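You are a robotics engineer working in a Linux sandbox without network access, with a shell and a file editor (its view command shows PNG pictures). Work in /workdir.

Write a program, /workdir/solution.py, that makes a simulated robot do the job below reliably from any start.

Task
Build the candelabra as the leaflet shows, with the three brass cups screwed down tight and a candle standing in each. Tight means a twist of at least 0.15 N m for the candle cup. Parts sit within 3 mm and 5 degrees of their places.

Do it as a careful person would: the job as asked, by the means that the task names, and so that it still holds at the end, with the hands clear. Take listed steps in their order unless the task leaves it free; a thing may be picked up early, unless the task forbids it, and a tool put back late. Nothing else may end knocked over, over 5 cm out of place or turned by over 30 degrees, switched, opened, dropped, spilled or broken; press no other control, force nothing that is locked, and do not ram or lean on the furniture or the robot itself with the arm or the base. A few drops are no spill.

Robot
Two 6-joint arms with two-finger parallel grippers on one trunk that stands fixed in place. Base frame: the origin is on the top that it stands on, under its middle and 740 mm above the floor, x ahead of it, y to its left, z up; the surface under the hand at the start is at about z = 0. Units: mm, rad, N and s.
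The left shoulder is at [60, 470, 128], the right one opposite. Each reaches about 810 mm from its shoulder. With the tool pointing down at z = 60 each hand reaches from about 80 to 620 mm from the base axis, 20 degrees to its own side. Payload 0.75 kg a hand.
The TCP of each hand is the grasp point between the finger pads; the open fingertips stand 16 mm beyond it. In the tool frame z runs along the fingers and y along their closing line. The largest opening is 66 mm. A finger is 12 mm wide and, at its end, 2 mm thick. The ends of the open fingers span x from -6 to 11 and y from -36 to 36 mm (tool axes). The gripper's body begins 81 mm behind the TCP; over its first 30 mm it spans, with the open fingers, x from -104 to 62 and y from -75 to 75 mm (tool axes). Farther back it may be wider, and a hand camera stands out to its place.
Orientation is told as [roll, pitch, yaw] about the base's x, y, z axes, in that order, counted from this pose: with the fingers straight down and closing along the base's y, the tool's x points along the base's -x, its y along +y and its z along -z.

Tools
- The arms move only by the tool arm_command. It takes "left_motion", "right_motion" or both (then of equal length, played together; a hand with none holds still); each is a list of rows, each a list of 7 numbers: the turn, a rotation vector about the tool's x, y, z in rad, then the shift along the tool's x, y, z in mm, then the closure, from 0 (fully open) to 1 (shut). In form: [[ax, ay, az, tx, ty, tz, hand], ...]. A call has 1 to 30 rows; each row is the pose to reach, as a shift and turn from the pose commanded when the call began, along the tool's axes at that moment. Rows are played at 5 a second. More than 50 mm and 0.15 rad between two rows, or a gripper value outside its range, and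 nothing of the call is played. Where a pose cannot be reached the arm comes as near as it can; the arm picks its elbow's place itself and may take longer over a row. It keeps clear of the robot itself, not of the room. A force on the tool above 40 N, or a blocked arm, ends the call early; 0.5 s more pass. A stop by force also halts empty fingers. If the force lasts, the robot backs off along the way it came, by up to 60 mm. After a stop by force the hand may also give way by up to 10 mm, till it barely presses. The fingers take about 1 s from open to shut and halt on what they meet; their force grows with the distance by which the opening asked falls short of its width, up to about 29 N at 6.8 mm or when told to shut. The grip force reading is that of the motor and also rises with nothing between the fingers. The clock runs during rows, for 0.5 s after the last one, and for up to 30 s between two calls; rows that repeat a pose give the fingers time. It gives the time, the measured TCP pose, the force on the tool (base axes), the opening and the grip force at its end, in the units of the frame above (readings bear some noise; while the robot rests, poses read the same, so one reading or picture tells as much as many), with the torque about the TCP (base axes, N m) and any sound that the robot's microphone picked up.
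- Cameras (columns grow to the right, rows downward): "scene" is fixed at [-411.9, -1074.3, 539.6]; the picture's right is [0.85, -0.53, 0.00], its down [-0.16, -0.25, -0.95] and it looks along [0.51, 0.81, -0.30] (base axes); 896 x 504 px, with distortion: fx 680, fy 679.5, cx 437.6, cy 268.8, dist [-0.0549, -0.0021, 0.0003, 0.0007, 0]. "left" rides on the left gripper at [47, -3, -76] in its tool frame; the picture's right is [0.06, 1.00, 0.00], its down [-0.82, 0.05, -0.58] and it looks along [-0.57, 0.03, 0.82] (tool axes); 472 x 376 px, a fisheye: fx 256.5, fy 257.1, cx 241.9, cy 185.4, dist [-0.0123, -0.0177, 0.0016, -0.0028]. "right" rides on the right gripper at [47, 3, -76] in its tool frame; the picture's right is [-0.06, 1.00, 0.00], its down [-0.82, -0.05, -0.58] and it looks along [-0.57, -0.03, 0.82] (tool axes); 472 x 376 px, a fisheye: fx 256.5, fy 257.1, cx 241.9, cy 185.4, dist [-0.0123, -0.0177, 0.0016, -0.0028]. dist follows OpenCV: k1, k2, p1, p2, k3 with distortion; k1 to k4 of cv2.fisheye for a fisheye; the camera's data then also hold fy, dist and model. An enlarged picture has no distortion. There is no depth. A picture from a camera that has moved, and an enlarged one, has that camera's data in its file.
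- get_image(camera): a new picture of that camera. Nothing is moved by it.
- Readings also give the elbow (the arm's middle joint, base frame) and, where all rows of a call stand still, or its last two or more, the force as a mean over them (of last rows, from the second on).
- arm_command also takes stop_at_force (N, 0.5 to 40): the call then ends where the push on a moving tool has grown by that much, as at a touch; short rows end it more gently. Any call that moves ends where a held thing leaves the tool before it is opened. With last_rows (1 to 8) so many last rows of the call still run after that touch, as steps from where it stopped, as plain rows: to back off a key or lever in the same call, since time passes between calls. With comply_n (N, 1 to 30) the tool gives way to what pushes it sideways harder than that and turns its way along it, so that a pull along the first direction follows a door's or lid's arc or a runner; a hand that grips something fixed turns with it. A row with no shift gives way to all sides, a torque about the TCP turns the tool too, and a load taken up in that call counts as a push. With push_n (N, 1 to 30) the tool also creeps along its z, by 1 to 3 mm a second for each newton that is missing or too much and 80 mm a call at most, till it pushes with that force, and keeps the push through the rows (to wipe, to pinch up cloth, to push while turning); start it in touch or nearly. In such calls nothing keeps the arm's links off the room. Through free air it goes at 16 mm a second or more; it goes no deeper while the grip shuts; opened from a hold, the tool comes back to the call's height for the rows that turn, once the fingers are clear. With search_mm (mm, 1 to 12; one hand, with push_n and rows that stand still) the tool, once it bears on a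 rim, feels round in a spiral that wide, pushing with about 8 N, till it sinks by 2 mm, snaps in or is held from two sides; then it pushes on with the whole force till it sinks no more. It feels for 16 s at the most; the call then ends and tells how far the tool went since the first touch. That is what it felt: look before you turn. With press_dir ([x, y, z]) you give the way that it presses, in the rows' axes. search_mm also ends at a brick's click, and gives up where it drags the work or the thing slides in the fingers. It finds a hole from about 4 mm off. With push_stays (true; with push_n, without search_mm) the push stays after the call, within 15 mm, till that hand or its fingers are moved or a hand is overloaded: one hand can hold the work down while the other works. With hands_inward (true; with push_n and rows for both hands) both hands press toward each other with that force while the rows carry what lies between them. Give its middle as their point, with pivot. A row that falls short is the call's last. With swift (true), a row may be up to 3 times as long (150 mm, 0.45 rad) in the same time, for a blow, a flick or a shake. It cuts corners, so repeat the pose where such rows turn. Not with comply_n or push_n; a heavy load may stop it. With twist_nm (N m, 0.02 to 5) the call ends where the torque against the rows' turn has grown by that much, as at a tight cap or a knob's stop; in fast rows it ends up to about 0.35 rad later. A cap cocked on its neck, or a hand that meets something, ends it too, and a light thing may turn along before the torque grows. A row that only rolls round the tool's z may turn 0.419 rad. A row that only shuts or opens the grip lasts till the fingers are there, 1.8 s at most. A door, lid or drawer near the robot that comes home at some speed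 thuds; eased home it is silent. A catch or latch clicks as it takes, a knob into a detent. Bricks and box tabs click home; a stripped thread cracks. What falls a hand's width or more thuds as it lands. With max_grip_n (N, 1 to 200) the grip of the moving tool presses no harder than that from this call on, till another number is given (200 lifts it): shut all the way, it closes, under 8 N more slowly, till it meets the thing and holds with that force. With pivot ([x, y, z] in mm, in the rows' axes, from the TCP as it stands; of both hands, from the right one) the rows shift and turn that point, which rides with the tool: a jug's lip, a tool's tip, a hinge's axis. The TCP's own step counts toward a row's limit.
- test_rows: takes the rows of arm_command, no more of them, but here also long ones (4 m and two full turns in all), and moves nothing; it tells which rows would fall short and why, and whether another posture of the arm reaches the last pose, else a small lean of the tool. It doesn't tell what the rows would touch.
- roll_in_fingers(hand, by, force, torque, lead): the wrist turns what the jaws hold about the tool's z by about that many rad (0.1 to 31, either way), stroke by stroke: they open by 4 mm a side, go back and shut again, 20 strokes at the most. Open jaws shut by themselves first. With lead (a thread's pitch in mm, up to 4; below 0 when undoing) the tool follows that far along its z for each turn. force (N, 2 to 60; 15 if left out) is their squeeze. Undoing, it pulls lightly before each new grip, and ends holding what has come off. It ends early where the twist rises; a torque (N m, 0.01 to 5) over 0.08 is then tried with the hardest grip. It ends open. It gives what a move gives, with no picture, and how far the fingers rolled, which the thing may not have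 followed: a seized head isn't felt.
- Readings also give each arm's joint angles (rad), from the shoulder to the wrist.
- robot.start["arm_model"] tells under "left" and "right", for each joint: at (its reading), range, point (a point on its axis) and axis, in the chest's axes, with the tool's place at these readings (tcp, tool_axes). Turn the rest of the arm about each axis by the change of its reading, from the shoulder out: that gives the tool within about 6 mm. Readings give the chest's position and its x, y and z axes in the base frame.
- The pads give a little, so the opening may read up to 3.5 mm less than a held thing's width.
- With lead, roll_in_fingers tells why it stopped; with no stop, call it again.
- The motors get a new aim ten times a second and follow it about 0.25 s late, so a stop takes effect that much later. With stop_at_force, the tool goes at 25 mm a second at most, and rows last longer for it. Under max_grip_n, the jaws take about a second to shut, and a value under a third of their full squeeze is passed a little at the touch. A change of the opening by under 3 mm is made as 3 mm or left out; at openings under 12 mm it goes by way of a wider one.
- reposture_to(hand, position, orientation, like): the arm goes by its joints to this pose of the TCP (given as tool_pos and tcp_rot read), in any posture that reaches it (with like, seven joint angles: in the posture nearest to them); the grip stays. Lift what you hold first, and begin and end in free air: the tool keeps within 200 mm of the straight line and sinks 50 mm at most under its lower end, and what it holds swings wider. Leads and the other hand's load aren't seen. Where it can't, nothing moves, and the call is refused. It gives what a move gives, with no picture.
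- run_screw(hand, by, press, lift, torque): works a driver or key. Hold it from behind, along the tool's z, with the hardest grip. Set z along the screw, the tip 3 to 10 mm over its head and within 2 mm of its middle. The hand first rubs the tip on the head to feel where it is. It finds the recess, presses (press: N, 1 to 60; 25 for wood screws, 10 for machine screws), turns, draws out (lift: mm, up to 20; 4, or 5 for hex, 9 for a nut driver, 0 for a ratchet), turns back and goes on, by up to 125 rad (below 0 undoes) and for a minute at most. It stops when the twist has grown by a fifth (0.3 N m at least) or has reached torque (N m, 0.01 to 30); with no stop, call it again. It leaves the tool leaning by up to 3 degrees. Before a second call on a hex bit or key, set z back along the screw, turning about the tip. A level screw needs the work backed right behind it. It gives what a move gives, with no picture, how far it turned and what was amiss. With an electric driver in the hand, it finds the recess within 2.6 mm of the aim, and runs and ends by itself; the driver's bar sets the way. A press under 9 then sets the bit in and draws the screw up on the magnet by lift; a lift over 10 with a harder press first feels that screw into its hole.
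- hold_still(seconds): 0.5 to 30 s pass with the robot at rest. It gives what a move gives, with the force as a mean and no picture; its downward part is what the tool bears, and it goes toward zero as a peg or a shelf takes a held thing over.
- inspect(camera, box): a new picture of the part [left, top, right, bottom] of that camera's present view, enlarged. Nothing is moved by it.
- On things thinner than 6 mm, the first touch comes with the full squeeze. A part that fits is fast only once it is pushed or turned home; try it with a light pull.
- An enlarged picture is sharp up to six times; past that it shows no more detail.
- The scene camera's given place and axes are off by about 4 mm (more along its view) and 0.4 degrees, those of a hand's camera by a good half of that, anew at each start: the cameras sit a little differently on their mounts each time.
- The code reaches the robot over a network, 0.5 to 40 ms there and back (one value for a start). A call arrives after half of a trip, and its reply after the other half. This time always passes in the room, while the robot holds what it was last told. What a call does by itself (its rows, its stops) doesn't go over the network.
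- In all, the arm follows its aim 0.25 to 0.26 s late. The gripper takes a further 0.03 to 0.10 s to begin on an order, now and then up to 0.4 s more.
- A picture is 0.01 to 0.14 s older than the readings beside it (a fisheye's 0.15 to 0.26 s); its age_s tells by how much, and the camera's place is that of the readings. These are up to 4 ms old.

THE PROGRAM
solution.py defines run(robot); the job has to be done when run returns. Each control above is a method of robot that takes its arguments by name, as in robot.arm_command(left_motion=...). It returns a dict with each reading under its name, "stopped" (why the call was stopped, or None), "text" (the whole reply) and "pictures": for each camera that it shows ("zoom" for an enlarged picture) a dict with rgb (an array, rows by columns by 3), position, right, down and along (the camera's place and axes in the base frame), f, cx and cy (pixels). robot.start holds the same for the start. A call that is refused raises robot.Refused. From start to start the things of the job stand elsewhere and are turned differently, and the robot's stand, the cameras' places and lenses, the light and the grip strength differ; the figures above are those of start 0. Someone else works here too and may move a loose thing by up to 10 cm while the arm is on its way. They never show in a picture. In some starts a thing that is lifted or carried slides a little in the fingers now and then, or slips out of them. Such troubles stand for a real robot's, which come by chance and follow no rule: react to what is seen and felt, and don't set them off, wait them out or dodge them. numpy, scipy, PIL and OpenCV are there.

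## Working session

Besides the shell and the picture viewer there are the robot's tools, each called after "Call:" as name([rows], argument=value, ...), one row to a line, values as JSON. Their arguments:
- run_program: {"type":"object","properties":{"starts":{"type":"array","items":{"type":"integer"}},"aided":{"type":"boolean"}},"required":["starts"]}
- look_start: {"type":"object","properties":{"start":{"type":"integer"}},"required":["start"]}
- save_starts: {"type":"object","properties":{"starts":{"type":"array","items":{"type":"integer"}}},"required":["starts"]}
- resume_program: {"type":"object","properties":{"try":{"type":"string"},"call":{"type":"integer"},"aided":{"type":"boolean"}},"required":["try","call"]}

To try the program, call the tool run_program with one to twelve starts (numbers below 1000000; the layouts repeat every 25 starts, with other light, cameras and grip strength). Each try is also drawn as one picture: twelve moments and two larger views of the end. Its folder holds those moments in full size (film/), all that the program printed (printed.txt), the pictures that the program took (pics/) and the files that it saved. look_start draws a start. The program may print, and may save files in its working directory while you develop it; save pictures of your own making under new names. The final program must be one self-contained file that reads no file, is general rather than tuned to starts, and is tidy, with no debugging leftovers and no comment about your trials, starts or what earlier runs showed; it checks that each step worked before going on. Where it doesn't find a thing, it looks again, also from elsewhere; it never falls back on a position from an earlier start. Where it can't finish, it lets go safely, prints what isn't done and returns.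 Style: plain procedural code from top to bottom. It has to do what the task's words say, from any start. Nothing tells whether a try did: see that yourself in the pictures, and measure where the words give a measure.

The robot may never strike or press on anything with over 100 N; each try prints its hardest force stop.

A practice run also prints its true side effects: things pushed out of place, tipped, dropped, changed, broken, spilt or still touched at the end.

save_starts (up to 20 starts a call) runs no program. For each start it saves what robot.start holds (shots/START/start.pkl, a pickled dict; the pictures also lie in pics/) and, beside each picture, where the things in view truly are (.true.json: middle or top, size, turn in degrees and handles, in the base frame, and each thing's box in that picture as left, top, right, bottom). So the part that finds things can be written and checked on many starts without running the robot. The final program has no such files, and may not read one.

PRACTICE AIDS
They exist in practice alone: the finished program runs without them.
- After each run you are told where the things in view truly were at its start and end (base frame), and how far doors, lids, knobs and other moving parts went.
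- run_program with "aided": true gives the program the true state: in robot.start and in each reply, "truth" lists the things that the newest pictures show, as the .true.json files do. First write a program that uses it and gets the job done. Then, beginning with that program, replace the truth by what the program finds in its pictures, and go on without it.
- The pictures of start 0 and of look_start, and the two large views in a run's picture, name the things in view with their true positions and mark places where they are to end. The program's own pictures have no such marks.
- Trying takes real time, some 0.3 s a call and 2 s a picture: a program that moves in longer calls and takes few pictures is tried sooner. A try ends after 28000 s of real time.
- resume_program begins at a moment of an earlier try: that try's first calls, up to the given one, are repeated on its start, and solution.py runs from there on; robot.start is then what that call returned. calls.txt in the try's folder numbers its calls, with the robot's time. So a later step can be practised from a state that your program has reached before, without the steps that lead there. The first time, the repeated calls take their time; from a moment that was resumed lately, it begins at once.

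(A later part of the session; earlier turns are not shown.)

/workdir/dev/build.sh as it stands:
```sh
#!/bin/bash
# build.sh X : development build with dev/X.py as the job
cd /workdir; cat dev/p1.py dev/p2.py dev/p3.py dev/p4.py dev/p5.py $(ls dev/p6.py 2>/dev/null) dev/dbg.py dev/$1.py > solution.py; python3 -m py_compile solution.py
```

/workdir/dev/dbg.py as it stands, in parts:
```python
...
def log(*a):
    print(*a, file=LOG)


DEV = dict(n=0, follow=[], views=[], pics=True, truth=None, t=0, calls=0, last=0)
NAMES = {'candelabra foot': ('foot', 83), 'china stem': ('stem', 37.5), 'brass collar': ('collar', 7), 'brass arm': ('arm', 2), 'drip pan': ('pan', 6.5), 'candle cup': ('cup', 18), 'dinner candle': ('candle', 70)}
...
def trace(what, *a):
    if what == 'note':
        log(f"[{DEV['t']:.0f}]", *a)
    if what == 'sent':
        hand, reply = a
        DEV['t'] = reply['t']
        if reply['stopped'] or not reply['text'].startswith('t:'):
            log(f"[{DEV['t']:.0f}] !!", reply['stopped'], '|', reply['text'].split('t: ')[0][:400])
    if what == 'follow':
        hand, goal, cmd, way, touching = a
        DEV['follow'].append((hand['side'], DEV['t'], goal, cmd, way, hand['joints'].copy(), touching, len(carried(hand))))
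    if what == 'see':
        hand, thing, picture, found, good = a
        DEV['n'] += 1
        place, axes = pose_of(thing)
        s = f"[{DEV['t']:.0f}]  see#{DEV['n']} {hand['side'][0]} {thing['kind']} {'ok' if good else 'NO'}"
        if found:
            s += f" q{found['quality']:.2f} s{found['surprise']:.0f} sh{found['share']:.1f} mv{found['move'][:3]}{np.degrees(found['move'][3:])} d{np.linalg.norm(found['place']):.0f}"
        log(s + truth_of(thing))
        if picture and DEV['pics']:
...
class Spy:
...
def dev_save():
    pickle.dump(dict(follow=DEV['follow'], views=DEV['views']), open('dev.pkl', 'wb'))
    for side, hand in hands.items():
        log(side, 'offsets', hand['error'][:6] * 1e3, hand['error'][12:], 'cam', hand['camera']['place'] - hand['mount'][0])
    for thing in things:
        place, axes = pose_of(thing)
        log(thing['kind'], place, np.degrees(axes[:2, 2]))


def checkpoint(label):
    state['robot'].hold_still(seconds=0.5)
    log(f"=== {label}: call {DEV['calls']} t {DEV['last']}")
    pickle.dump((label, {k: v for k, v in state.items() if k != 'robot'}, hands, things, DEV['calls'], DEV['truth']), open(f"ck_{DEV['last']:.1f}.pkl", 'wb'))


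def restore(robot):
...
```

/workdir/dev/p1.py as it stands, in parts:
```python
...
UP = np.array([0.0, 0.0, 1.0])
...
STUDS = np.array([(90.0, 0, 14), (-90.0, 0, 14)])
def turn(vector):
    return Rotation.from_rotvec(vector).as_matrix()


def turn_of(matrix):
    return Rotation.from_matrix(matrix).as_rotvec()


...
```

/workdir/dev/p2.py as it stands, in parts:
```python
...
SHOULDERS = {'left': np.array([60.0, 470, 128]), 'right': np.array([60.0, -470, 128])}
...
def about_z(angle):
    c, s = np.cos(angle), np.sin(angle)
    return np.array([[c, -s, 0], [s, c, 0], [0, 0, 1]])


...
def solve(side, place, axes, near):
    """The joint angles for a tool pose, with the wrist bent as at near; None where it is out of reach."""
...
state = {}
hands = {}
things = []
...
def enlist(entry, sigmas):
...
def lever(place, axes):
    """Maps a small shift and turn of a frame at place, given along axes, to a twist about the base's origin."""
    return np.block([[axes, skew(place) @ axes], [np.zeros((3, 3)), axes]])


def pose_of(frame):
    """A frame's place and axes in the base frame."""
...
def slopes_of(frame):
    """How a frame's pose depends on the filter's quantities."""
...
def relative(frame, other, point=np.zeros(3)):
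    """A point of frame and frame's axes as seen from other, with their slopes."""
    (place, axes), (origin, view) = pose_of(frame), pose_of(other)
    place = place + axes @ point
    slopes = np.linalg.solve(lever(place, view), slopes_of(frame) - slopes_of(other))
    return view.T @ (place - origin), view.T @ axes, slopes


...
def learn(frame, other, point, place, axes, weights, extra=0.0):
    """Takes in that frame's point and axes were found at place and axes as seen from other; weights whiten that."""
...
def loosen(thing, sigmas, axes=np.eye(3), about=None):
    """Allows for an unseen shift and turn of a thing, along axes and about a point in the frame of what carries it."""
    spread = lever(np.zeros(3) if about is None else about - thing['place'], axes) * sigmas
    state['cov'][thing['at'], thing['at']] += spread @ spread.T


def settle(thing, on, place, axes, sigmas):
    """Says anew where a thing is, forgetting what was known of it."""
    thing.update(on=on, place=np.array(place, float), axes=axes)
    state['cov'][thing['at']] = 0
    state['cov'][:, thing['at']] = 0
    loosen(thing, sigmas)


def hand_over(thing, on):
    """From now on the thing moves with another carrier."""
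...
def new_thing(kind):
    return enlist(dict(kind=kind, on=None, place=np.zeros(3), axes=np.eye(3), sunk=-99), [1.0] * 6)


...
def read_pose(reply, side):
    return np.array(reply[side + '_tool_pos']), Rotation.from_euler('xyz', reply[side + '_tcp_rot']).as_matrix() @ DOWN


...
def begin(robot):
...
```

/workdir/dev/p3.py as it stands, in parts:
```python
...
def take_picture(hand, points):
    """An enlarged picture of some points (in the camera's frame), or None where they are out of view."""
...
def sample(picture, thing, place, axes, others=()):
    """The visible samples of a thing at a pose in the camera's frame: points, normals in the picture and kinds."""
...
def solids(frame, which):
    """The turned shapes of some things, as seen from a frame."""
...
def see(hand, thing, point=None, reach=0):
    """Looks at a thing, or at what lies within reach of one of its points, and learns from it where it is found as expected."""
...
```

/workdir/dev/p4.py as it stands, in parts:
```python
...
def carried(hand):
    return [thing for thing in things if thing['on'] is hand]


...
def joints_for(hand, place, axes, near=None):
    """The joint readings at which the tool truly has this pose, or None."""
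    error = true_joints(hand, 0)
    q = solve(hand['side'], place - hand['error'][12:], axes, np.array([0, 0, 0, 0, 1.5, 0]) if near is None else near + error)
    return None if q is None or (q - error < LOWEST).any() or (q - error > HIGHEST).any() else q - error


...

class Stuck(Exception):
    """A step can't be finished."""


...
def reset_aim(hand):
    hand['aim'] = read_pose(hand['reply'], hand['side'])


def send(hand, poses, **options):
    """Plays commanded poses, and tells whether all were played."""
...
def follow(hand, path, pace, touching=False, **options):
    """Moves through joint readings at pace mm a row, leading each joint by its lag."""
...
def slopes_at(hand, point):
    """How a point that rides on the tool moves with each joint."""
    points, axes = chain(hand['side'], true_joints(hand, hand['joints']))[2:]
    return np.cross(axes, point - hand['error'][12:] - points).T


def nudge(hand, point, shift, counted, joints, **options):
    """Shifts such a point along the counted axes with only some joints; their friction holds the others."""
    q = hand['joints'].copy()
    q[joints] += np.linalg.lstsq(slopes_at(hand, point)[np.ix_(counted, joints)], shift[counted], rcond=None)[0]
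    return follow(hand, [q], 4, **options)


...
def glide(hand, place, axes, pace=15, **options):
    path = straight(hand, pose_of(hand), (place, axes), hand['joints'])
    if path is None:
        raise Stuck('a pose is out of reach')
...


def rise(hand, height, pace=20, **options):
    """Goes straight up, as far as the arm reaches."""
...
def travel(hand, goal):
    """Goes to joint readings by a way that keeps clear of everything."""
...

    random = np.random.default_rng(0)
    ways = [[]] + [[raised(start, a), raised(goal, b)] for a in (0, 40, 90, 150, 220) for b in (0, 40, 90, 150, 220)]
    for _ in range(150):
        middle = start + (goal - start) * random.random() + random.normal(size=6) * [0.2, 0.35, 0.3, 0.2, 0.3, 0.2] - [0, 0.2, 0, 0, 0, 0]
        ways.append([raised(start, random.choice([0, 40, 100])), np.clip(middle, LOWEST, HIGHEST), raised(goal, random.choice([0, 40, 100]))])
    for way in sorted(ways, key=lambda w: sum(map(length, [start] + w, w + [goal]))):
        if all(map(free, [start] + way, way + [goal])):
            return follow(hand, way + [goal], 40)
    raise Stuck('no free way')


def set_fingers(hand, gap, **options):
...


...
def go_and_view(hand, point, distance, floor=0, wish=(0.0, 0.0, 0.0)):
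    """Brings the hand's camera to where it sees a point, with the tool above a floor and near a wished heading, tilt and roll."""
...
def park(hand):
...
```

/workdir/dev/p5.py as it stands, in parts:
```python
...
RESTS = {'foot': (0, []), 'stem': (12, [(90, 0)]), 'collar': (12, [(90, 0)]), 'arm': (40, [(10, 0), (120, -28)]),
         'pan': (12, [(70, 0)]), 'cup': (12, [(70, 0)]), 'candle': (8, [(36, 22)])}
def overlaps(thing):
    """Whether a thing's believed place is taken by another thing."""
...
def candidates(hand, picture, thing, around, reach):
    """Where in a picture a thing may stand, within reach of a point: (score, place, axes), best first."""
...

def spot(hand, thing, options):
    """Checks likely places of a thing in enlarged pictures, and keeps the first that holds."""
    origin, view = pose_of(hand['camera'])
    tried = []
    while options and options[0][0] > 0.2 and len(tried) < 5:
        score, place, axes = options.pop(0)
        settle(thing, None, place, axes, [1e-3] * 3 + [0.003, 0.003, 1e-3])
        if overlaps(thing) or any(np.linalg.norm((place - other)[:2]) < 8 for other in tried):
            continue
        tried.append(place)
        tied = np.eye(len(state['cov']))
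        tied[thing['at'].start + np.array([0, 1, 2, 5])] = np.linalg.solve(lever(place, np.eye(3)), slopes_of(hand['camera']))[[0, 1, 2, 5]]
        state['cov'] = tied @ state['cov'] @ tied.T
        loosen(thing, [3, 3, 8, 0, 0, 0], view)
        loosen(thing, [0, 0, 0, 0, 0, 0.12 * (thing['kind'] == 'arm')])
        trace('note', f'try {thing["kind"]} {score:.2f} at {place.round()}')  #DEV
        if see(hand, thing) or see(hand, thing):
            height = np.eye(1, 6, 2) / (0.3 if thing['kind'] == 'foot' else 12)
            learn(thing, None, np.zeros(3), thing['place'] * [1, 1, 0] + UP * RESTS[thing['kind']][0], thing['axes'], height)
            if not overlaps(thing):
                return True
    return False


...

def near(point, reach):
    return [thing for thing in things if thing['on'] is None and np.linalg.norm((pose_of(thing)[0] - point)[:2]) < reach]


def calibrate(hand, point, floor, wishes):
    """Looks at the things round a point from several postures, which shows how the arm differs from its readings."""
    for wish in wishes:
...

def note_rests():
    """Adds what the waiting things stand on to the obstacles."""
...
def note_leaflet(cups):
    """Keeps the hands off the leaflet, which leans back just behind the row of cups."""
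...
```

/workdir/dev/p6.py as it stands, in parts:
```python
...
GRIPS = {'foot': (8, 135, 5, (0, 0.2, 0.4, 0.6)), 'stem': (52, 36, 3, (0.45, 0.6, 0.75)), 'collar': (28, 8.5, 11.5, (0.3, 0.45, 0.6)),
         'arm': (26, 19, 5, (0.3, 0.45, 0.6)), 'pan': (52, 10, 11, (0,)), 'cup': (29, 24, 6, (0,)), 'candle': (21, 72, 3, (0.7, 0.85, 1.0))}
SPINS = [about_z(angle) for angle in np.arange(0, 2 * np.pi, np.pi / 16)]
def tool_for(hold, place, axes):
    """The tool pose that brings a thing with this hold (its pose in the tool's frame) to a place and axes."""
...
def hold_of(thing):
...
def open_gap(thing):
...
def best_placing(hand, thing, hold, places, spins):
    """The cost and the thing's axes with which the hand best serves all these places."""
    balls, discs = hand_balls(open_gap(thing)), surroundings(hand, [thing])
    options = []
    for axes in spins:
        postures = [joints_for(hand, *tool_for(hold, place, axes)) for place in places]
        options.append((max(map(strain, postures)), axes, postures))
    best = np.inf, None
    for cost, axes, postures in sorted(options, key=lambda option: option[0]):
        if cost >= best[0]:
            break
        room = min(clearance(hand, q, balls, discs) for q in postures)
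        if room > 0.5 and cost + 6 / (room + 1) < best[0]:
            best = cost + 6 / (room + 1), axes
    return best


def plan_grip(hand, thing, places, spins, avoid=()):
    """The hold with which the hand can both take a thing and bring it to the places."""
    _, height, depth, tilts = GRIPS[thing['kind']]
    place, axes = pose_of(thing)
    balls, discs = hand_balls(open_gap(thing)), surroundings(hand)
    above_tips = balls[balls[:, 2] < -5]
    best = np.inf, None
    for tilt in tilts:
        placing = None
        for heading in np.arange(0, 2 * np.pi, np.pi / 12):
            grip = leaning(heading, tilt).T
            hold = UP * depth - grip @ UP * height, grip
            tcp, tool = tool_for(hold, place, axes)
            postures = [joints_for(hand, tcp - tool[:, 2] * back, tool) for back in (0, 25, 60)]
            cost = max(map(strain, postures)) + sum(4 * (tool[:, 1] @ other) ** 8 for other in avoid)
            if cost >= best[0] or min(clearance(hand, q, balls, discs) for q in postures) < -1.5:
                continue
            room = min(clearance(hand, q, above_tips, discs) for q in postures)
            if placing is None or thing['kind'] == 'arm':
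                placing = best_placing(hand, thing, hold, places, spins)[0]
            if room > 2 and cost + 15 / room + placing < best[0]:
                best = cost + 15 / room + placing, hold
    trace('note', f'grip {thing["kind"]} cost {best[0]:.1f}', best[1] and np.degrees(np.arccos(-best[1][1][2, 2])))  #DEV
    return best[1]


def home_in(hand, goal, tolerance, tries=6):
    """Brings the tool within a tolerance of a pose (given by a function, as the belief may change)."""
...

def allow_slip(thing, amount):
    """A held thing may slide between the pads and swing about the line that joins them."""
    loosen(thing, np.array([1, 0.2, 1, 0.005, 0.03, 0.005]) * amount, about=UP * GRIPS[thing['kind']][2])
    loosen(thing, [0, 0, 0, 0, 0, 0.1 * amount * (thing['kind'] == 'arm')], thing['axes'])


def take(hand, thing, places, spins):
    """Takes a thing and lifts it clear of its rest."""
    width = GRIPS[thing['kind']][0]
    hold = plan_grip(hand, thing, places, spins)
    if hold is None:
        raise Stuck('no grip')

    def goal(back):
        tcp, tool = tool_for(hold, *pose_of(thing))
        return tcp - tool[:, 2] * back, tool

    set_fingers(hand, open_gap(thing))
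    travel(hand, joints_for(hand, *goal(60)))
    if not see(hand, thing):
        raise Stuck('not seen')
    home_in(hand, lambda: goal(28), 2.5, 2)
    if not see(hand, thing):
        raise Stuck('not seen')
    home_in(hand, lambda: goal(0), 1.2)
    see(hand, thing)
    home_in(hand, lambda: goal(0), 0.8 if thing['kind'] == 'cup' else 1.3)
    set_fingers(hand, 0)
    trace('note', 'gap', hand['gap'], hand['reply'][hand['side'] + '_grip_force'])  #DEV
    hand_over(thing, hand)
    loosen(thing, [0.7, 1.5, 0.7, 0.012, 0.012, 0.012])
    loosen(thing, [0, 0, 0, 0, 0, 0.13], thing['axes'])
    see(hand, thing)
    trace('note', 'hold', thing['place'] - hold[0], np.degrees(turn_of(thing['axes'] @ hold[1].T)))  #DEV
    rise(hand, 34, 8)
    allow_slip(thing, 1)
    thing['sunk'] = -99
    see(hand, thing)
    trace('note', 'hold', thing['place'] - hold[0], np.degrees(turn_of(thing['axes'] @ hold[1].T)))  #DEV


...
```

```bash
cd /workdir; cp dev/p5.py dev/p5_old.py; cp dev/p6.py dev/p6_old.py; python3 - <<'E'
s=open('dev/p2.py').read()
s=s.replace('''    return enlist(dict(kind=kind, on=None, place=np.zeros(3), axes=np.eye(3), sunk=-99), [1.0] * 6)
''','''    return enlist(dict(kind=kind, on=None, place=np.zeros(3), axes=np.eye(3), sunk=-99, fitted=False), [1.0] * 6)


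def known(thing):
    return any(other is thing for other in things)
''')
open('dev/p2.py','w').write(s)

s=open('dev/p4.py').read()
s=s.replace('''class Stuck(Exception):
    """A step can't be finished."""
''','''class Stuck(Exception):
    """A step can't be finished as planned."""
''')
s=s.replace('''        if reply['stopped'] or not reply['text'].startswith('t:'):
            reset_aim(hand)
            return False
    return True
''','''        played = not reply['stopped'] and reply['text'].startswith('t:')
        if not played:
            reset_aim(hand)
        for thing in carried(hand):
            if hand['gap'] < 0.5 * GRIPS[thing['kind']][0] or 'left the tool' in str(reply['stopped']):
                hand_over(thing, None)
                raise Stuck('the %s slipped out of the fingers' % thing['kind'])
        if not played:
            return False
    return True
''')
s=s.replace("    raise Stuck('no free way')","    raise Stuck('there is no free way')")
s=s.replace('''            return follow(hand, way + [goal], 40)
''','''            if not follow(hand, way + [goal], 40) and hand['reply']['stopped']:
                raise Stuck('the way was blocked')
            return True
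''')
open('dev/p4.py','w').write(s)

s=open('dev/p5.py').read()
i=s.index('def spot('); j=s.index('def near(')
s=s[:i]+'''def covered(hand, picture, thing):
    """Whether known things would hide much of a thing from the camera."""
    place, axes, _ = relative(thing, hand['camera'])
    alone, behind = (len(sample(picture, thing, place, axes, others)[0]) for others in ((), solids(hand['camera'], things)))
    return behind < 0.6 * alone


def spot(hand, picture, thing, options):
    """Checks likely places of a thing in enlarged pictures, and keeps the first that holds."""
    view = pose_of(hand['camera'])[1]
    thing['sunk'] = 30 if thing['kind'] == 'candle' else -99
    tried = []
    while options and options[0][0] > 0.2 and len(tried) < 5:
        score, place, axes = options.pop(0)
        settle(thing, None, place, axes, [1e-3] * 3 + [0.003, 0.003, 1e-3])
        if overlaps(thing) or any(np.linalg.norm((place - other)[:2]) < 8 for other in tried) or covered(hand, picture, thing):
            continue
        tried.append(place)
        tied = np.eye(len(state['cov']))
        tied[thing['at'].start + np.array([0, 1, 2, 5])] = np.linalg.solve(lever(place, np.eye(3)), slopes_of(hand['camera']))[[0, 1, 2, 5]]
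        state['cov'] = tied @ state['cov'] @ tied.T
        loosen(thing, [3, 3, 8, 0, 0, 0], view)
        loosen(thing, [0, 0, 0, 0, 0, 0.12 * (thing['kind'] == 'arm')])
        trace('note', f'try {thing["kind"]} {score:.2f} at {place.round()}')  #DEV
        if see(hand, thing) or see(hand, thing):
            height = np.eye(1, 6, 2) / (0.3 if thing['kind'] == 'foot' else 12)
            learn(thing, None, np.zeros(3), thing['place'] * [1, 1, 0] + UP * RESTS[thing['kind']][0], thing['axes'], height)
            if not overlaps(thing) and not covered(hand, picture, thing):
                return True
    return False


def wide_picture(hand):
    return take_picture(hand, np.array([[-1.0, 0, 1], [1, 0, 1], [0, -0.9, 1], [0, 0.45, 1]]))


def survey(hand, wanted, stations):
    """Looks from one station after another until all wanted things are found."""
    for number, station in enumerate(stations):
        if all(map(known, wanted)):
            return
        if not go_and_view(hand, np.array([*station, 0.0]), 370, 290, (0.5 * np.sign(station[1]) * (-1) ** (number // 2), -0.2, 0)):
            continue
        picture = wide_picture(hand)
        for thing in near(np.array([*station, 0.0]), 160):
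            see(hand, thing)
        trace('wide', hand, picture, station)  #DEV
        options = {}
        for thing in wanted:
            if not known(thing):
                if thing['kind'] not in options:
                    options[thing['kind']] = candidates(hand, picture, thing, station, 140)
                if spot(hand, picture, thing, options[thing['kind']]):
                    things.append(thing)
    for thing in wanted:
        if not known(thing):
            raise Stuck('a %s was not found' % thing['kind'])


def find_again(hand, thing):
    """Searches round the place where a thing was last believed to be."""
    around = pose_of(thing)[0][:2]
    things[:] = [other for other in things if other is not thing]
    survey(hand, [thing], [around + offset for offset in ((0, 0), (60, 0), (-60, 0), (0, 90), (0, -90), (0, 0))])


'''+s[j:]
open('dev/p5.py','w').write(s)

s=open('dev/p6.py').read()
s=s.replace("'candle': (21, 72, 3, (0.7, 0.85, 1.0))}","'candle': (21, 58, 3, (0.6, 0.72, 0.85))}")
s=s.replace('''        options.append((max(map(strain, postures)), axes, postures))
''','''        cost = max(map(strain, postures))
        if thing['kind'] == 'cup' and cost < np.inf:
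            cost += (postures[0][5] + 2) ** 2
        options.append((cost, axes, postures))
''')
s=s.replace("def plan_grip(hand, thing, places, spins, avoid=()):","def plan_grip(hand, thing, places, spins):")
s=s.replace(" + sum(4 * (tool[:, 1] @ other) ** 8 for other in avoid)","")
i=s.index('def allow_slip(')
s=s[:i]+'''def allow_slip(thing, amount):
    """A held thing may slide between the pads and swing about the line that joins them; the arm may also turn on its hub."""
    loosen(thing, np.array([1, 0.2, 1, 0.005, 0.03, 0.005]) * amount, about=UP * GRIPS[thing['kind']][2])
    loosen(thing, [0, 0, 0, 0, 0, 0.1 * amount * (thing['kind'] == 'arm')], thing['axes'])


def allow_nudges(amount=1.0):
    """The candelabra may have slid a little, and its arm may have swung."""
    for thing in things:
        if thing['fitted']:
            sigmas = {'foot': [1.5, 1.5, 0, 0, 0, 0.01], 'arm': [0.1, 0.1, 0.05, 0.004, 0.004, 0.04]}
            loosen(thing, np.array(sigmas.get(thing['kind'], [0.1, 0.1, 0.05, 0.002, 0.002, 0])) * amount)


def find(hand, thing, point=None, reach=0):
    """Sees a thing; where it is not as expected, looks again and allows for more of an unseen move."""
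    for amount in (0, 2, 5):
        if thing['on'] is hand:
            allow_slip(thing, amount)
        elif thing['fitted']:
            allow_nudges(amount)
        else:
            loosen(thing, np.array([1.5, 1.5, 0.3, 0.003, 0.003, 0.03]) * amount)
        if see(hand, thing, point, reach):
            return
    raise Stuck('the %s is not where it was expected' % thing['kind'])


def take(hand, thing, places, spins):
    """Takes a thing and lifts it clear of its rest."""
    hold = plan_grip(hand, thing, places, spins)
    if hold is None:
        raise Stuck('there is no room to grip the %s' % thing['kind'])

    def goal(back):
        tcp, tool = tool_for(hold, *pose_of(thing))
        return tcp - tool[:, 2] * back, tool

    set_fingers(hand, open_gap(thing))
    travel(hand, joints_for(hand, *goal(60)))
    find(hand, thing)
    home_in(hand, lambda: goal(28), 2.5, 2)
    find(hand, thing)
    home_in(hand, lambda: goal(0), 1.2)
    find(hand, thing)
    if not home_in(hand, lambda: goal(0), 0.8 if thing['kind'] == 'cup' else 1.3) and np.linalg.norm(goal(0)[0] - pose_of(hand)[0]) > 3:
        raise Stuck('the hand does not get to the %s' % thing['kind'])
    set_fingers(hand, 0)
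    trace('note', 'gap', hand['gap'], hand['reply'][hand['side'] + '_grip_force'])  #DEV
    if abs(hand['gap'] + 1 - GRIPS[thing['kind']][0]) > 4:
        raise Stuck('the %s is not between the pads' % thing['kind'])
    hand_over(thing, hand)
    loosen(thing, [0.7, 1.5, 0.7, 0.012, 0.012, 0.012])
    allow_slip(thing, 0.3)
    see(hand, thing)
    trace('note', 'hold', thing['place'] - hold[0], np.degrees(turn_of(thing['axes'] @ hold[1].T)))  #DEV
    rise(hand, 34, 8)
    allow_slip(thing, 1)
    thing['sunk'] = -99
    find(hand, thing)
    trace('note', 'hold', thing['place'] - hold[0], np.degrees(turn_of(thing['axes'] @ hold[1].T)))  #DEV


def back_off(hand):
    place, axes = pose_of(hand)
    glide(hand, place - axes[:, 2] * 45, axes)


def let_go(hand, thing, on):
    hand_over(thing, on)
    set_fingers(hand, open_gap(thing) - 4)
    back_off(hand)


def fetch(hand, thing, places, spins):
    """Takes a thing; where that fails, steps back, searches for it and tries again."""
    for attempt in range(4):
        try:
            return take(hand, thing, places, spins)
        except Stuck as trouble:
            trace('note', 'TROUBLE', trouble)  #DEV
            if attempt == 3 or carried(hand):
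                raise
            set_fingers(hand, open_gap(thing))
            back_off(hand)
            find_again(hand, thing)


def bring_foot(hand, foot, spot):
    """Carries the foot by its rod, just clear of the table, to where both hands reach it."""
    fetch(hand, foot, [spot, spot + UP * 20], SPINS)
    axes = best_placing(hand, foot, hold_of(foot), [spot, spot + UP * 20], SPINS)[1]
    glide(hand, *tool_for(hold_of(foot), spot + UP * 15, axes), 25)
    home_in(hand, lambda: tool_for(hold_of(foot), spot + UP * 6, axes), 3, 2)
    glide(hand, *tool_for(hold_of(foot), spot - UP * 5, axes), 4, touching=True)
    let_go(hand, foot, None)
    settle(foot, None, foot['place'] * [1, 1, 0], axes, [4, 4, 0.2, 0.002, 0.002, 0.01])
    foot['fitted'] = True
    find(hand, foot)


def point_of(host, point):
    place, axes = pose_of(host)
    return place + axes @ point


def look_at_frame(hand):
    """Takes a look at the parts that carry the others."""
    for thing in things:
        if thing['fitted'] and thing['kind'] in ('foot', 'arm'):
            see(hand, thing)


def lower_onto(hand, thing, host, seat, tip, spins):
    """Brings the held thing over a seat of the host and lowers it past the tip that stands this high above the seat."""
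    def point(height):
        return point_of(host, seat + UP * height)

    axes = best_placing(hand, thing, hold_of(thing), [point(0), point(tip + 30)], spins)[1]
    if axes is None:
        raise Stuck('there is no room to place the %s' % thing['kind'])

    def goal(height):
        return tool_for(hold_of(thing), point(height), axes)

    def miss():
        """How high the thing is over the tip, and how far beside it the shoulder alone would lower it."""
        place = pose_of(thing)[0]
        way = slopes_at(hand, place)[:, 1]
        height = (place - point(tip))[2]
        trace('note', '  offset', place - point(tip), np.degrees(relative(thing, host)[1][:2, 2]), hand['reply'][hand['side'] + '_ft_force'])  #DEV
        return height, place - way * height / way[2] - point(tip)

    def look():
        see(hand, host, seat + UP * (tip - 5), 25)
        find(hand, thing)

    def centre(tolerance):
        for _ in range(6):
            aside = miss()[1]
            if np.linalg.norm(aside) < tolerance:
                break
            nudge(hand, pose_of(thing)[0], -aside, [0, 1], [3, 4])

    def sink(height, touching=False):
        nudge(hand, pose_of(thing)[0], UP * (height - miss()[0]), [2], [1], touching=touching)

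    tcp, tool = goal(tip + 30)
    travel(hand, joints_for(hand, tcp - tool[:, 0] * {'pan': 42, 'cup': 15}.get(thing['kind'], 0), tool))
    allow_slip(thing, 0.6)
    find(hand, thing)
    look_at_frame(hand)
    find(hand, host, seat + UP * (tip - 5), 25)
    for attempt in range(5):
        for _ in range(4):
            q = joints_for(hand, *goal(tip))
            q[1] += 13 / slopes_at(hand, point(tip))[2, 1]
            follow(hand, [q], 12)
            height, aside = miss()
            if np.linalg.norm(aside) < 3 and abs(height - 13) < 4:
                break
        look()
        centre(1.2)
        for _ in range(4):
            if miss()[0] < 6:
                break
            sink(4)
        look()
        centre(0.5)
        sink(-4 if thing['kind'] == 'cup' else -8, True)
        allow_slip(thing, 1)
        allow_nudges(0.5)
        look()
        if miss()[0] < (-0.6 if thing['kind'] == 'cup' else -4):
            break
        trace('note', 'RETRY')  #DEV
    else:
        raise Stuck('the %s does not go on' % thing['kind'])
    if thing['kind'] != 'cup':
        if tip > 15:
            for height in np.linspace(tip - 8, 4, 2 + int(tip / 40))[1:]:
                glide(hand, *goal(height), 8)
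                miss()  #DEV
        sink(-tip - 2, True)
        miss()  #DEV


def seated(hand, thing, host, seat):
    """Notes a part that was let go as fitted, and tells from a look how far it is off its seat."""
    play = 0.025 if thing['kind'] == 'candle' else 0.008
    upright = turn(np.cross(thing['axes'][:, 2], UP)) @ thing['axes']
    allow_nudges()
    settle(thing, host, seat, upright, [0.4, 0.4, 2, play, play, 0.1])
    thing['fitted'] = True
    look_at_frame(hand)
    find(hand, thing)
    trace('note', 'placed', thing['kind'], thing['place'] - seat, np.degrees(thing['axes'][:2, 2]))  #DEV
    return np.linalg.norm(thing['place'] - seat)


# ---------------------------------------------------------------- screwing

PITCH = 1.25
FIRM, ENOUGH = 0.29, 0.24


def twist(hand):
    """The wrist's torque about the tool's z; some 0.05 N m of it is the joint's own friction."""
    return -np.array(hand['reply'][hand['side'] + '_torque']) @ read_pose(hand['reply'], hand['side'])[1][:, 2]


def roll(hand, angle, **options):
    """Turns the wrist and sinks as the thread does."""
    place, axes = hand['aim']
    angles = np.linspace(0, angle, 2 + int(angle / 0.1))[1:]
    return send(hand, [(place + axes[:, 2] * PITCH * a / (2 * np.pi), axes @ about_z(a)) for a in angles], **options)


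def stroke(hand):
    """Turns a held cup as far as the wrist goes or until it is tight, and gives the torque that it bore at rest."""
    while hand['joints'][5] < 2.5:
        if not roll(hand, min(1.9, 2.65 - hand['joints'][5]), twist_nm=0.1) or twist(hand) > 0.15:
            break
    else:
        return 0.0
    felt = [0.0, 0.0]
    while len(felt) < 16 and min(felt[-2:]) < FIRM and hand['joints'][5] < 2.85:
        roll(hand, 0.025)
        felt.append(twist(hand))
    trace('note', 'felt', np.round(felt, 2).tolist(), hand['joints'][5])  #DEV
    return sorted(felt)[-2]


def screw_down(hand, cup, host, seat):
    """Screws on the held cup stroke by stroke, taking a new grip after each."""
    def goal():
        tool = pose_of(hand)[1]
        return point_of(cup, UP * sum(GRIPS['cup'][1:3])), turn(np.cross(tool[:, 2], -pose_of(host)[1][:, 2])) @ tool

    for count in range(9):
        torque = stroke(hand)
        if count == 0:
            allow_slip(cup, 1)
            allow_nudges()
            look_at_frame(hand)
            find(hand, cup)
            trace('note', 'caught', relative(cup, host)[0] - seat)  #DEV
            if (relative(cup, host)[0] - seat)[2] > 5:
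                return False
        hand_over(cup, host)
        set_fingers(hand, 42)
        if torque < ENOUGH:
            q = joints_for(hand, *goal(), hand['joints'])
            follow(hand, [np.r_[q[:5], -2.5]], 45)
        if seated(hand, cup, host, seat) < 1.5 and torque >= ENOUGH:
            back_off(hand)
            return True
        home_in(hand, goal, 0.8)
        set_fingers(hand, 0)
        hand_over(cup, hand)
        loosen(cup, [0.5, 1, 0.5, 0.005, 0.005, 0])
    raise Stuck('a cup does not get tight')


def fit_part(hand, thing, host, seat, tip, spins):
    fetch(hand, thing, [point_of(host, seat + UP * height) for height in (0, tip + 30)], spins)
    for attempt in range(3):
        lower_onto(hand, thing, host, seat, tip, spins)
        if thing['kind'] != 'cup':
            let_go(hand, thing, host)
            if seated(hand, thing, host, seat) > 3:
                raise Stuck('the %s does not sit right' % thing['kind'])
            return
        if screw_down(hand, thing, host, seat):
            return
        rise(hand, 25, 8)
    raise Stuck('the thread of a cup does not catch')
'''
open('dev/p6.py','w').write(s)

s=open('dev/dbg.py').read()
s=s.replace("DEV = dict(n=0, follow=[],","DEV = dict(n=0, wide=[], follow=[],")
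s=s.replace("    if what == 'see':","""    if what == 'wide':
        hand, picture, station = a
        DEV['wide'].append(dict(side=hand['side'], tint=hand['tint'], camera=pose_of(hand['camera']), station=station, truth=DEV['truth'],
                                pic=dict(f=picture['f'], cx=picture['cx'], cy=picture['cy'], png=cv2.imencode('.png', picture['rgb'])[1])))
    if what == 'see':""")
s=s.replace("dict(follow=DEV['follow'], views=DEV['views'])","dict(follow=DEV['follow'], views=DEV['views'], wide=DEV['wide'])")
s=s.replace("        if reply['stopped'] or","        if reply.get('sound') or 'sound' in reply['text']:\n            log('SOUND', reply['text'][reply['text'].find('sound') - 20:][:200])\n        if reply['stopped'] or")
open('dev/dbg.py','w').write(s)
E
cat > dev/x1.py <<'E'


def run(robot):
    label = restore(robot)
    if label is None:
        begin(Spy(robot))
        state['kit'] = [new_thing(k) for k in ['foot', 'stem', 'collar', 'arm'] + ['pan'] * 3 + ['cup'] * 3 + ['candle'] * 3]
    left, right = hands['left'], hands['right']
    kit = state['kit']
    (foot, stem, collar, arm), pans, cups, candles = kit[:4], kit[4:7], kit[7:10], kit[10:]

    def by_y(group):
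        return sorted((t for t in group if not t['fitted']), key=lambda t: abs(t['place'][1]))[0]

    def s_find():
        for hand in (left, right):
            rise(hand, 320 - pose_of(hand)[0][2])
        park(right)
        survey(left, [foot], [(260, 120), (330, 60), (180, 120), (260, 220)])
        calibrate(left, pose_of(foot)[0] + UP * 60, 260, [(0, 0, 1.4), (0.6, 0.5, 0), (-0.6, 0.5, 0)])
        survey(left, pans + cups, [(260, 360), (300, 430), (200, 330), (200, 460)])
        note_leaflet(cups)
        calibrate(left, np.mean([pose_of(t)[0] for t in pans + cups], 0), 200, [(0, 0, 1.4), (0, 0, -1.4)])
        bring_foot(left, foot, np.array([262.0, 45, 0]))
        park(left)
        calibrate(right, pose_of(foot)[0] + UP * 60, 200, [(0, 0.3, 0), (0.6, 0.6, 0.7), (-0.6, 0.6, -0.7)])
        state['cov'] *= 4
        survey(right, [stem, arm, collar] + candles, [(260, -290), (370, -310), (200, -350), (300, -180)])
        calibrate(right, pose_of(arm)[0], 200, [(0, 0, 1.4), (0, 0, -1.4)])
        note_rests()

    def s_stack():
        fit_part(right, stem, foot, UP * 34, 132, SPINS)
        fit_part(right, collar, foot, UP * 109, 57, SPINS)
        fit_part(right, arm, foot, UP * 123, 43, [about_z(0.44), about_z(0.44 + np.pi)])
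        park(right)

    def s_pans():
        for host, seat in ((foot, UP * 153), (arm, STUDS[0]), (arm, STUDS[1])):
            fit_part(left, by_y(pans), host, seat, 13, SPINS)

    def s_cup():
        fit_part(left, by_y(cups), foot, UP * 158.4, 7.6, SPINS)

    def s_cups():
        for seat in STUDS:
            fit_part(left, by_y(cups), arm, seat + UP * 5.4, 7.6, SPINS)
        park(left)

    def s_candles():
        for cup in sorted(cups, key=lambda t: -np.linalg.norm(pose_of(t)[0] - SHOULDERS['right'])):
            fit_part(right, by_y(candles), cup, UP * 15, 21, SPINS)
        park(right)

    steps = [s_find, s_stack, s_pans, s_cup, s_cups, s_candles]
    try:
        for step in steps[[s.__name__ for s in steps].index(label) if label else 0:]:
            if step.__name__ != label:
                checkpoint(step.__name__)
            step()
        print('DONE')
    except Exception as trouble:
        import traceback
        log(traceback.format_exc())
        print('FAILED', step.__name__, repr(trouble))
    finally:
        dev_save()
E
bash dev/build.sh x1
```

```text
(no output)
```

Call:
run_program(starts=[10,4], aided=true)

```text
start 10: the program ran to its end; ended at 970 s after 733 calls; force stops 0; side effects: none; picture: runs/022_start10/film.png
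truly, at the start (base frame, mm): candelabra foot middle [300.0, 95.0, 83.0], turned -95.0 degrees; china stem middle [245.0, -250.0, 50.0], turned 180.0 degrees; brass collar middle [252.0, -307.0, 19.0], turned 171.0 degrees; brass arm middle [320.0, -310.0, 42.0], turned -90.0 degrees; drip pan middle [248.0, 435.0, 19.0], turned 180.0 degrees; dinner candle middle [415.0, -285.0, 78.0], turned 180.0 degrees; drip pan middle [275.0, 343.0, 19.0], turned -178.0 degrees; dinner candle middle [415.0, -345.0, 78.0], turned 180.0 degrees; drip pan middle [248.0, 265.0, 19.0], turned 180.0 degrees; dinner candle middle [415.0, -405.0, 78.0], turned 180.0 degrees; candle cup middle [332.0, 435.0, 30.0], turned 180.0 degrees; candle cup middle [332.0, 350.0, 30.0], turned 180.0 degrees; candle cup middle [332.0, 265.0, 30.0], turned 180.0 degrees; leaflet middle [647.0, 382.0, 133.0], turned -90.0 degrees
truly, at the end (base frame, mm): candelabra foot middle [253.0, 33.0, 83.0], turned -101.0 degrees; china stem middle [253.0, 32.0, 72.0], turned -136.0 degrees; brass collar middle [253.0, 33.0, 116.0], turned -82.0 degrees; brass arm middle [253.0, 33.0, 125.0], turned 20.0 degrees; drip pan middle [336.0, 64.0, 143.0], turned 30.0 degrees; dinner candle middle [337.0, 64.0, 227.0], turned -67.0 degrees; drip pan middle [167.0, 2.0, 143.0], turned -127.0 degrees; dinner candle middle [253.0, 33.0, 243.0], turned -56.0 degrees; drip pan middle [253.0, 33.0, 159.0], turned -117.0 degrees; dinner candle middle [167.0, 2.0, 227.0], turned -33.0 degrees; candle cup middle [337.0, 64.0, 160.0], turned -63.0 degrees; candle cup middle [168.0, 2.0, 160.0], turned -86.0 degrees; candle cup middle [253.0, 33.0, 176.0], turned -89.0 degrees; jar medallion middle [210.0, 650.0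, 16.0], turned -90.0 degrees; brass bridge middle [120.0, 650.0, 24.0], turned -90.0 degrees
DONE

start 4: the program ran to its end; ended at 118 s after 101 calls; force stops 0; side effects: none; picture: runs/022_start4/film.png
truly, at the start (base frame, mm): candelabra foot middle [238.0, 123.0, 83.0], turned -95.0 degrees; china stem middle [195.0, -200.0, 50.0], turned 180.0 degrees; brass collar middle [217.0, -344.0, 19.0], turned 179.0 degrees; brass arm middle [270.0, -260.0, 42.0], turned -90.0 degrees; drip pan middle [224.0, 482.0, 19.0], turned 175.0 degrees; dinner candle middle [365.0, -235.0, 78.0], turned 180.0 degrees; drip pan middle [198.0, 400.0, 19.0], turned 180.0 degrees; dinner candle middle [365.0, -295.0, 78.0], turned 180.0 degrees; drip pan middle [198.0, 315.0, 19.0], turned 180.0 degrees; dinner candle middle [365.0, -355.0, 78.0], turned 180.0 degrees; candle cup middle [282.0, 485.0, 30.0], turned 180.0 degrees; candle cup middle [282.0, 400.0, 30.0], turned 180.0 degrees; candle cup middle [282.0, 315.0, 30.0], turned 180.0 degrees; leaflet middle [444.0, 337.0, 133.0], turned -93.0 degrees
truly, at the end (base frame, mm): candelabra foot middle [254.0, 38.0, 83.0], turned -65.0 degrees; china stem middle [195.0, -200.0, 50.0], turned 180.0 degrees; brass collar middle [217.0, -344.0, 19.0], turned 179.0 degrees; brass arm middle [270.0, -260.0, 42.0], turned -90.0 degrees; drip pan middle [224.0, 482.0, 19.0], turned 175.0 degrees; dinner candle middle [365.0, -235.0, 78.0], turned 180.0 degrees; drip pan middle [198.0, 400.0, 19.0], turned 180.0 degrees; dinner candle middle [365.0, -295.0, 78.0], turned 180.0 degrees; drip pan middle [198.0, 315.0, 19.0], turned 180.0 degrees; dinner candle middle [365.0, -355.0, 78.0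], turned 180.0 degrees; candle cup middle [282.0, 485.0, 30.0], turned 180.0 degrees; candle cup middle [282.0, 400.0, 30.0], turned 180.0 degrees; candle cup middle [282.0, 315.0, 30.0], turned 180.0 degrees; leaflet middle [444.0, 337.0, 133.0], turned -93.0 degrees; jar medallion middle [160.0, 700.0, 16.0], turned -90.0 degrees
FAILED s_find Stuck('a candle was not found')
```

```bash
cd /workdir; grep "===\|!!\|NO\|placed\|felt\|caught\|RETRY\|TROUBLE\|SOUND" runs/022_start10/log.txt | cut -c1-170; grep "try \|candle" runs/022_start4/log.txt | cut -c1-150 | tail -32
```

```text
=== s_find: call 1 t 1.1
[96]  see#35 r candle NO q0.42 s1 sh1.0 mv[ 1.2 -4.4  4.9][-0.  -0.1 -0.1] d431 err[-43.6   4.8  43.6] true[415.0, -345.0, 78.0] tilt0 yaw180.0
[96]  see#36 r candle NO q0.41 s1 sh1.0 mv[ 1.3 -4.4  4.7][-0.1 -0.  -0. ] d431 err[-43.6   4.8  43.6] true[415.0, -345.0, 78.0] tilt0 yaw180.0
[96]  see#37 r candle NO q0.40 s1 sh1.0 mv[3.1 3.7 0.3][0. 0. 0.] d420 err[-53.    6.8  42.9] true[415.0, -345.0, 78.0] tilt0 yaw180.0
[96]  see#38 r candle NO q0.35 s1 sh1.0 mv[ 3.  -0.6  5.1][-0. -0. -0.] d425 err[-53.    6.8  42.9] true[415.0, -345.0, 78.0] tilt0 yaw180.0
[96]  see#39 r candle NO q0.32 s8 sh1.0 mv[11.9 -0.9 -1.5][-0. -0. -0.] d429 err[-34.7 -12.4  43.6] true[415.0, -285.0, 78.0] tilt0 yaw180.0
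[96]  see#40 r candle NO q0.32 s8 sh1.0 mv[11.8  1.  -3.2][ 0.  -0.1 -0. ] d428 err[-34.7 -12.4  43.6] true[415.0, -285.0, 78.0] tilt0 yaw180.0
[96]  see#41 r candle NO q0.40 s0 sh1.0 mv[-2.4  0.2 -1.2][ 0. -0. -0.] d419 err[-51.5   3.5  43.2] true[415.0, -285.0, 78.0] tilt0 yaw180.0
[96]  see#42 r candle NO q0.41 s0 sh1.0 mv[-2.4  0.1 -1.2][-0. -0. -0.] d419 err[-51.5   3.5  43.2] true[415.0, -285.0, 78.0] tilt0 yaw180.0
[96]  see#43 r candle NO q0.39 s2 sh1.0 mv[ 0.4  6.5 -4.1][0.1 0.  0. ] d410 err[-60.9   0.3  42.5] true[415.0, -285.0, 78.0] tilt0 yaw180.0
[96]  see#44 r candle NO q0.41 s4 sh1.0 mv[ 0.5  7.9 -5.7][0.1 0.  0. ] d408 err[-60.9   0.3  42.5] true[415.0, -285.0, 78.0] tilt0 yaw180.0
[96]  see#45 r candle NO q0.32 s13 sh1.0 mv[-15.5  -1.6  -1.3][-0. -0. -0.] d430 err[-35.4  17.5  44.6] true[415.0, -285.0, 78.0] tilt0 yaw180.0
[96]  see#46 r candle NO q0.31 s13 sh1.0 mv[-15.6  -0.4  -1.9][-0.  0.  0.] d429 err[-35.4  17.5  44.6] true[415.0, -285.0, 78.0] tilt0 yaw180.0
[109]  see#58 r candle NO err[ 4.9  2.6 -2.3] true[415.0, -285.0, 78.0] tilt0 yaw180.0
[117]  see#62 r candle NO err[ 3.6 -0.3 -1.6] true[415.0, -405.0, 78.0] tilt0 yaw180.0
=== s_stack: call 103 t 119.8
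[165] placed stem [ 0.  -0.5 -0. ] [ 0.  -0.1]
[208] placed collar [-0.2  0.3  0.3] [0.  0.1]
[245] RETRY
[265] placed arm [ 0.1  0.  -0.4] [0.  0.1]
=== s_pans: call 231 t 272.0
[301] RETRY
[314] placed pan [ 0.3 -0.4 -1. ] [0.1 0. ]
[339]  see#153 l arm NO err[ 3.1  2.2 -0.8] true[252.0, 33.0, 125.0] tilt0 yaw26.0
[348] placed pan [ 0.2  0.4 -0.8] [0.  0.1]
[377]  see#171 l arm NO err[ 2.7  1.7 -0.7] true[252.0, 33.0, 125.0] tilt0 yaw26.0
[392] placed pan [ 0.6 -0.1  0.1] [0.1 0. ]
=== s_cup: call 345 t 394.3
[443] caught [0.5 0.1 2.9]
[455] placed cup [ 0.1 -0.3  2.4] [-0.1 -0.3]
[482] placed cup [ 0.1 -0.1  1.4] [ 0.1 -0.4]
[510] placed cup [ 0.1 -0.2  0.4] [-0.1 -0.2]
[527] !! stopped in row 6 (left hand): the torque grew by the amount asked; the commanded pose is now the measured one | 
[529] felt [0.0, 0.0, 0.09, 0.34, 0.34] 1.7773083278640636
[530] placed cup [ 0.4  0.1 -0.3] [ 0.3 -0.2]
=== s_cups: call 429 t 534.2
[562]  see#219 l arm NO err[ 3.2  2.9 -0.5] true[254.0, 32.0, 125.0] tilt0 yaw22.0
[565]  see#221 l arm NO err[ 3.2  2.9 -0.5] true[254.0, 32.0, 125.0] tilt0 yaw22.0
[567]  see#223 l arm NO err[ 3.2  2.9 -0.5] true[254.0, 32.0, 125.0] tilt0 yaw22.0
[580] caught [0.2 0.3 2.7]
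[592]  see#229 l arm NO err[ 3.2  2.6 -0.6] true[254.0, 32.0, 125.0] tilt0 yaw22.0
[592] placed cup [0.1 0.  2.6] [0.2 0.3]
[620]  see#232 l arm NO err[ 2.6  1.6 -0.5] true[254.0, 33.0, 125.0] tilt0 yaw21.0
[620] placed cup [ 0.1 -0.   1.9] [0.2 0.2]
[649]  see#235 l arm NO err[ 3.3  1.8 -0.5] true[253.0, 33.0, 125.0] tilt0 yaw21.0
[649] placed cup [ 0.2 -0.   1.2] [ 0.2 -0. ]
[667] !! stopped in row 4 (left hand): the torque grew by the amount asked; the commanded pose is now the measured one | 
[678] felt [0.0, 0.0, 0.13, 0.31, 0.29, 0.29, 0.26, 0.26, 0.2, 0.11, 0.09, 0.13, 0.15, 0.12, 0.13, 0.19] 1.8377329068759418
[679] placed cup [-0.2  0.  -0.2] [-0.3  0. ]
[732]  see#256 l arm NO err[ 2.7  2.9 -0.5] true[252.0, 32.0, 125.0] tilt0 yaw21.0
[732] caught [-0.4  0.3  3. ]
[745] placed cup [0.  0.2 2.2] [0.1 0.4]
[776] placed cup [0.  0.2 1.4] [-0.   0.2]
[804] placed cup [0.1 0.3 0.3] [0.  0.2]
[820] !! stopped in row 4 (left hand): the torque grew by the amount asked; the commanded pose is now the measured one | 
[822] felt [0.0, 0.0, 0.06, 0.35, 0.33] 1.5342434390449833
[824] placed cup [-0.2 -0.1 -0.1] [-0.3 -0. ]
=== s_candles: call 619 t 834.0
[857]  see#276 r foot NO err[2.7 2.1 0.1] true[253.0, 33.0, 83.0] tilt0 yaw-101.0
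[857]  see#277 r arm NO err[ 2.5  2.8 -0.4] true[253.0, 33.0, 125.0] tilt0 yaw20.0
[860]  see#279 r cup NO q0.43 s0 sh0.9 mv[ 0.1  0.1 -0.3][0. 0. 0.] d129 err[ 2.1  2.  -0. ] true[337.0, 64.0, 160.0] tilt0 yaw-63.0
[864]  see#281 r cup NO q0.41 s0 sh0.9 mv[-0.3 -0.1 -0.5][ 0.  -0.  -0.1] d123 err[ 2.1  2.  -0. ] true[337.0, 64.0, 160.0] tilt0 yaw-63.0
[878]  see#285 r foot NO err[1.2 1.3 0.1] true[253.0, 33.0, 83.0] tilt0 yaw-101.0
[878] placed candle [0.3 0.  0.6] [ 0.5 -0.6]
[903]  see#294 r foot NO err[2.  1.8 0.1] true[253.0, 33.0, 83.0] tilt0 yaw-101.0
[920] placed candle [ 0.3  0.2 -0.1] [ 1.2 -0.5]
[965] placed candle [0.1 0.3 0.3] [1.1 0. ]
[99] try stem 0.72 at [ 197. -197.   13.]
[99] try arm 0.36 at [ 271. -259.   37.]
[99] try collar 0.49 at [ 214. -344.   12.]
[99] try candle 0.93 at [ 366. -359.   10.]
[99]  see#36 r candle ok q0.92 s1 sh1.0 mv[ 1.8 -2.6  1.9][-0.1  0.   0. ] d438 err[ 1.  -4.2  1.7] true[365.0, -355.0, 78.0] tilt0 yaw180.0
[99] try candle 0.77 at [ 370. -237.   10.]
[99]  see#37 r candle ok q0.92 s1 sh1.0 mv[ 0.7 -3.9  1.9][-0.1  0.   0. ] d442 err[ 5.  -1.7  1.6] true[365.0, -235.0, 78.0] tilt0 yaw180.0
[104]  see#40 r candle ok q0.91 s2 sh1.0 mv[-0.3 -1.   0.3][-0.1 -0.  -0. ] d392 err[-1.  -2.7 -1.2] true[365.0, -355.0, 78.0] tilt0 yaw180.0
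[104]  see#41 r candle ok q0.92 s1 sh1.0 mv[-0.1 -0.6 -0.8][0.1 0.  0. ] d390 err[ 2.5 -1.  -2.7] true[365.0, -235.0, 78.0] tilt0 yaw180.0
[110] try candle 0.50 at [ 346. -291.   10.]
[110]  see#45 r candle NO q0.13 s1 sh1.0 mv[1.6 2.  4.9][ 0. -0. -0.] d451 err[-18.6   4.    1.8] true[365.0, -295.0, 78.0] tilt0 yaw180.0
[110]  see#46 r candle NO q0.12 s1 sh1.0 mv[2.1 2.2 2.9][ 0. -0. -0.] d448 err[-18.6   4.    1.8] true[365.0, -295.0, 78.0] tilt0 yaw180.0
[110] try candle 0.47 at [ 190. -231.   10.]
[110]  see#47 r candle NO q0.12 s2 sh1.0 mv[-4.3 -3.2  2.2][-0.1 -0.   0. ] d437 err[-175.3    4.3    2. ] true[365.0, -235.0, 78.0] tilt0 yaw180.0
[110]  see#48 r candle NO q0.13 s2 sh1.0 mv[-3.6 -3.1  6. ][-0.  0.  0.] d441 err[-175.3    4.3    2. ] true[365.0, -235.0, 78.0] tilt0 yaw180.0
[110] try candle 0.45 at [ 177. -217.   11.]
[110]  see#49 r candle NO q0.16 s3 sh1.0 mv[ 2.9 -0.8 -4.7][0.2 0.4 0.3] d437 err[-188.2   18.1    2.8] true[365.0, -235.0, 78.0] tilt0 yaw180.0
[110]  see#50 r candle NO q0.17 s3 sh1.0 mv[ 2.9 -0.8 -4.7][0.2 0.4 0.3] d437 err[-188.2   18.1    2.8] true[365.0, -235.0, 78.0] tilt0 yaw180.0
[110] try candle 0.24 at [ 203. -371.    7.]
[110]  see#51 r candle NO q0.05 s0 sh1.0 mv[ 0.4 -0.2 -3. ][-0. -0. -0.] d381 err[-162.4  -15.8   -1.5] true[365.0, -355.0, 78.0] tilt0 yaw180.0
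[110]  see#52 r candle NO q0.05 s0 sh1.0 mv[ 0.5 -0.1 -3.3][-0. -0. -0.] d381 err[-162.4  -15.8   -1.5] true[365.0, -355.0, 78.0] tilt0 yaw180.0
[116]  see#55 r candle ok q0.92 s1 sh1.0 mv[ 0.6 -0.1  0.4][-0. -0. -0.] d383 err[ 1.7 -2.2 -2.4] true[365.0, -235.0, 78.0] tilt0 yaw180.0
[116] try candle 0.51 at [274. -30.  12.]
[116]  see#56 r candle NO q0.16 s1 sh1.0 mv[-3.4 -1.6  2.2][-0.  0.  0.] d454 err[-90.6 204.8   3.5] true[365.0, -235.0, 78.0] tilt0 yaw180.0
[116]  see#57 r candle NO q0.16 s1 sh1.0 mv[-3.3 -1.4  3.4][-0. -0. -0.] d455 err[-90.6 204.8   3.5] true[365.0, -235.0, 78.0] tilt0 yaw180.0
[116] try candle 0.49 at [256. -31.  12.]
[116]  see#58 r candle NO q0.19 s1 sh1.0 mv[ 1.2 -2.5  2.6][-0.  0.  0.] d454 err[-108.9  203.8    3.7] true[365.0, -235.0, 78.0] tilt0 yaw180.0
[116]  see#59 r candle NO q0.19 s0 sh1.0 mv[ 1.5 -1.8  2.8][-0. -0. -0.] d455 err[-108.9  203.8    3.7] true[365.0, -235.0, 78.0] tilt0 yaw180.0
    survey(right, [stem, arm, collar] + candles, [(260, -290), (370, -310), (200, -350), (300, -180)])
<run_path>.Stuck: a candle was not found
candle [ 363.4 -357.9    6. ] [-0. -0.]
candle [ 366.1 -237.     5.8] [ 0. -0.]
```

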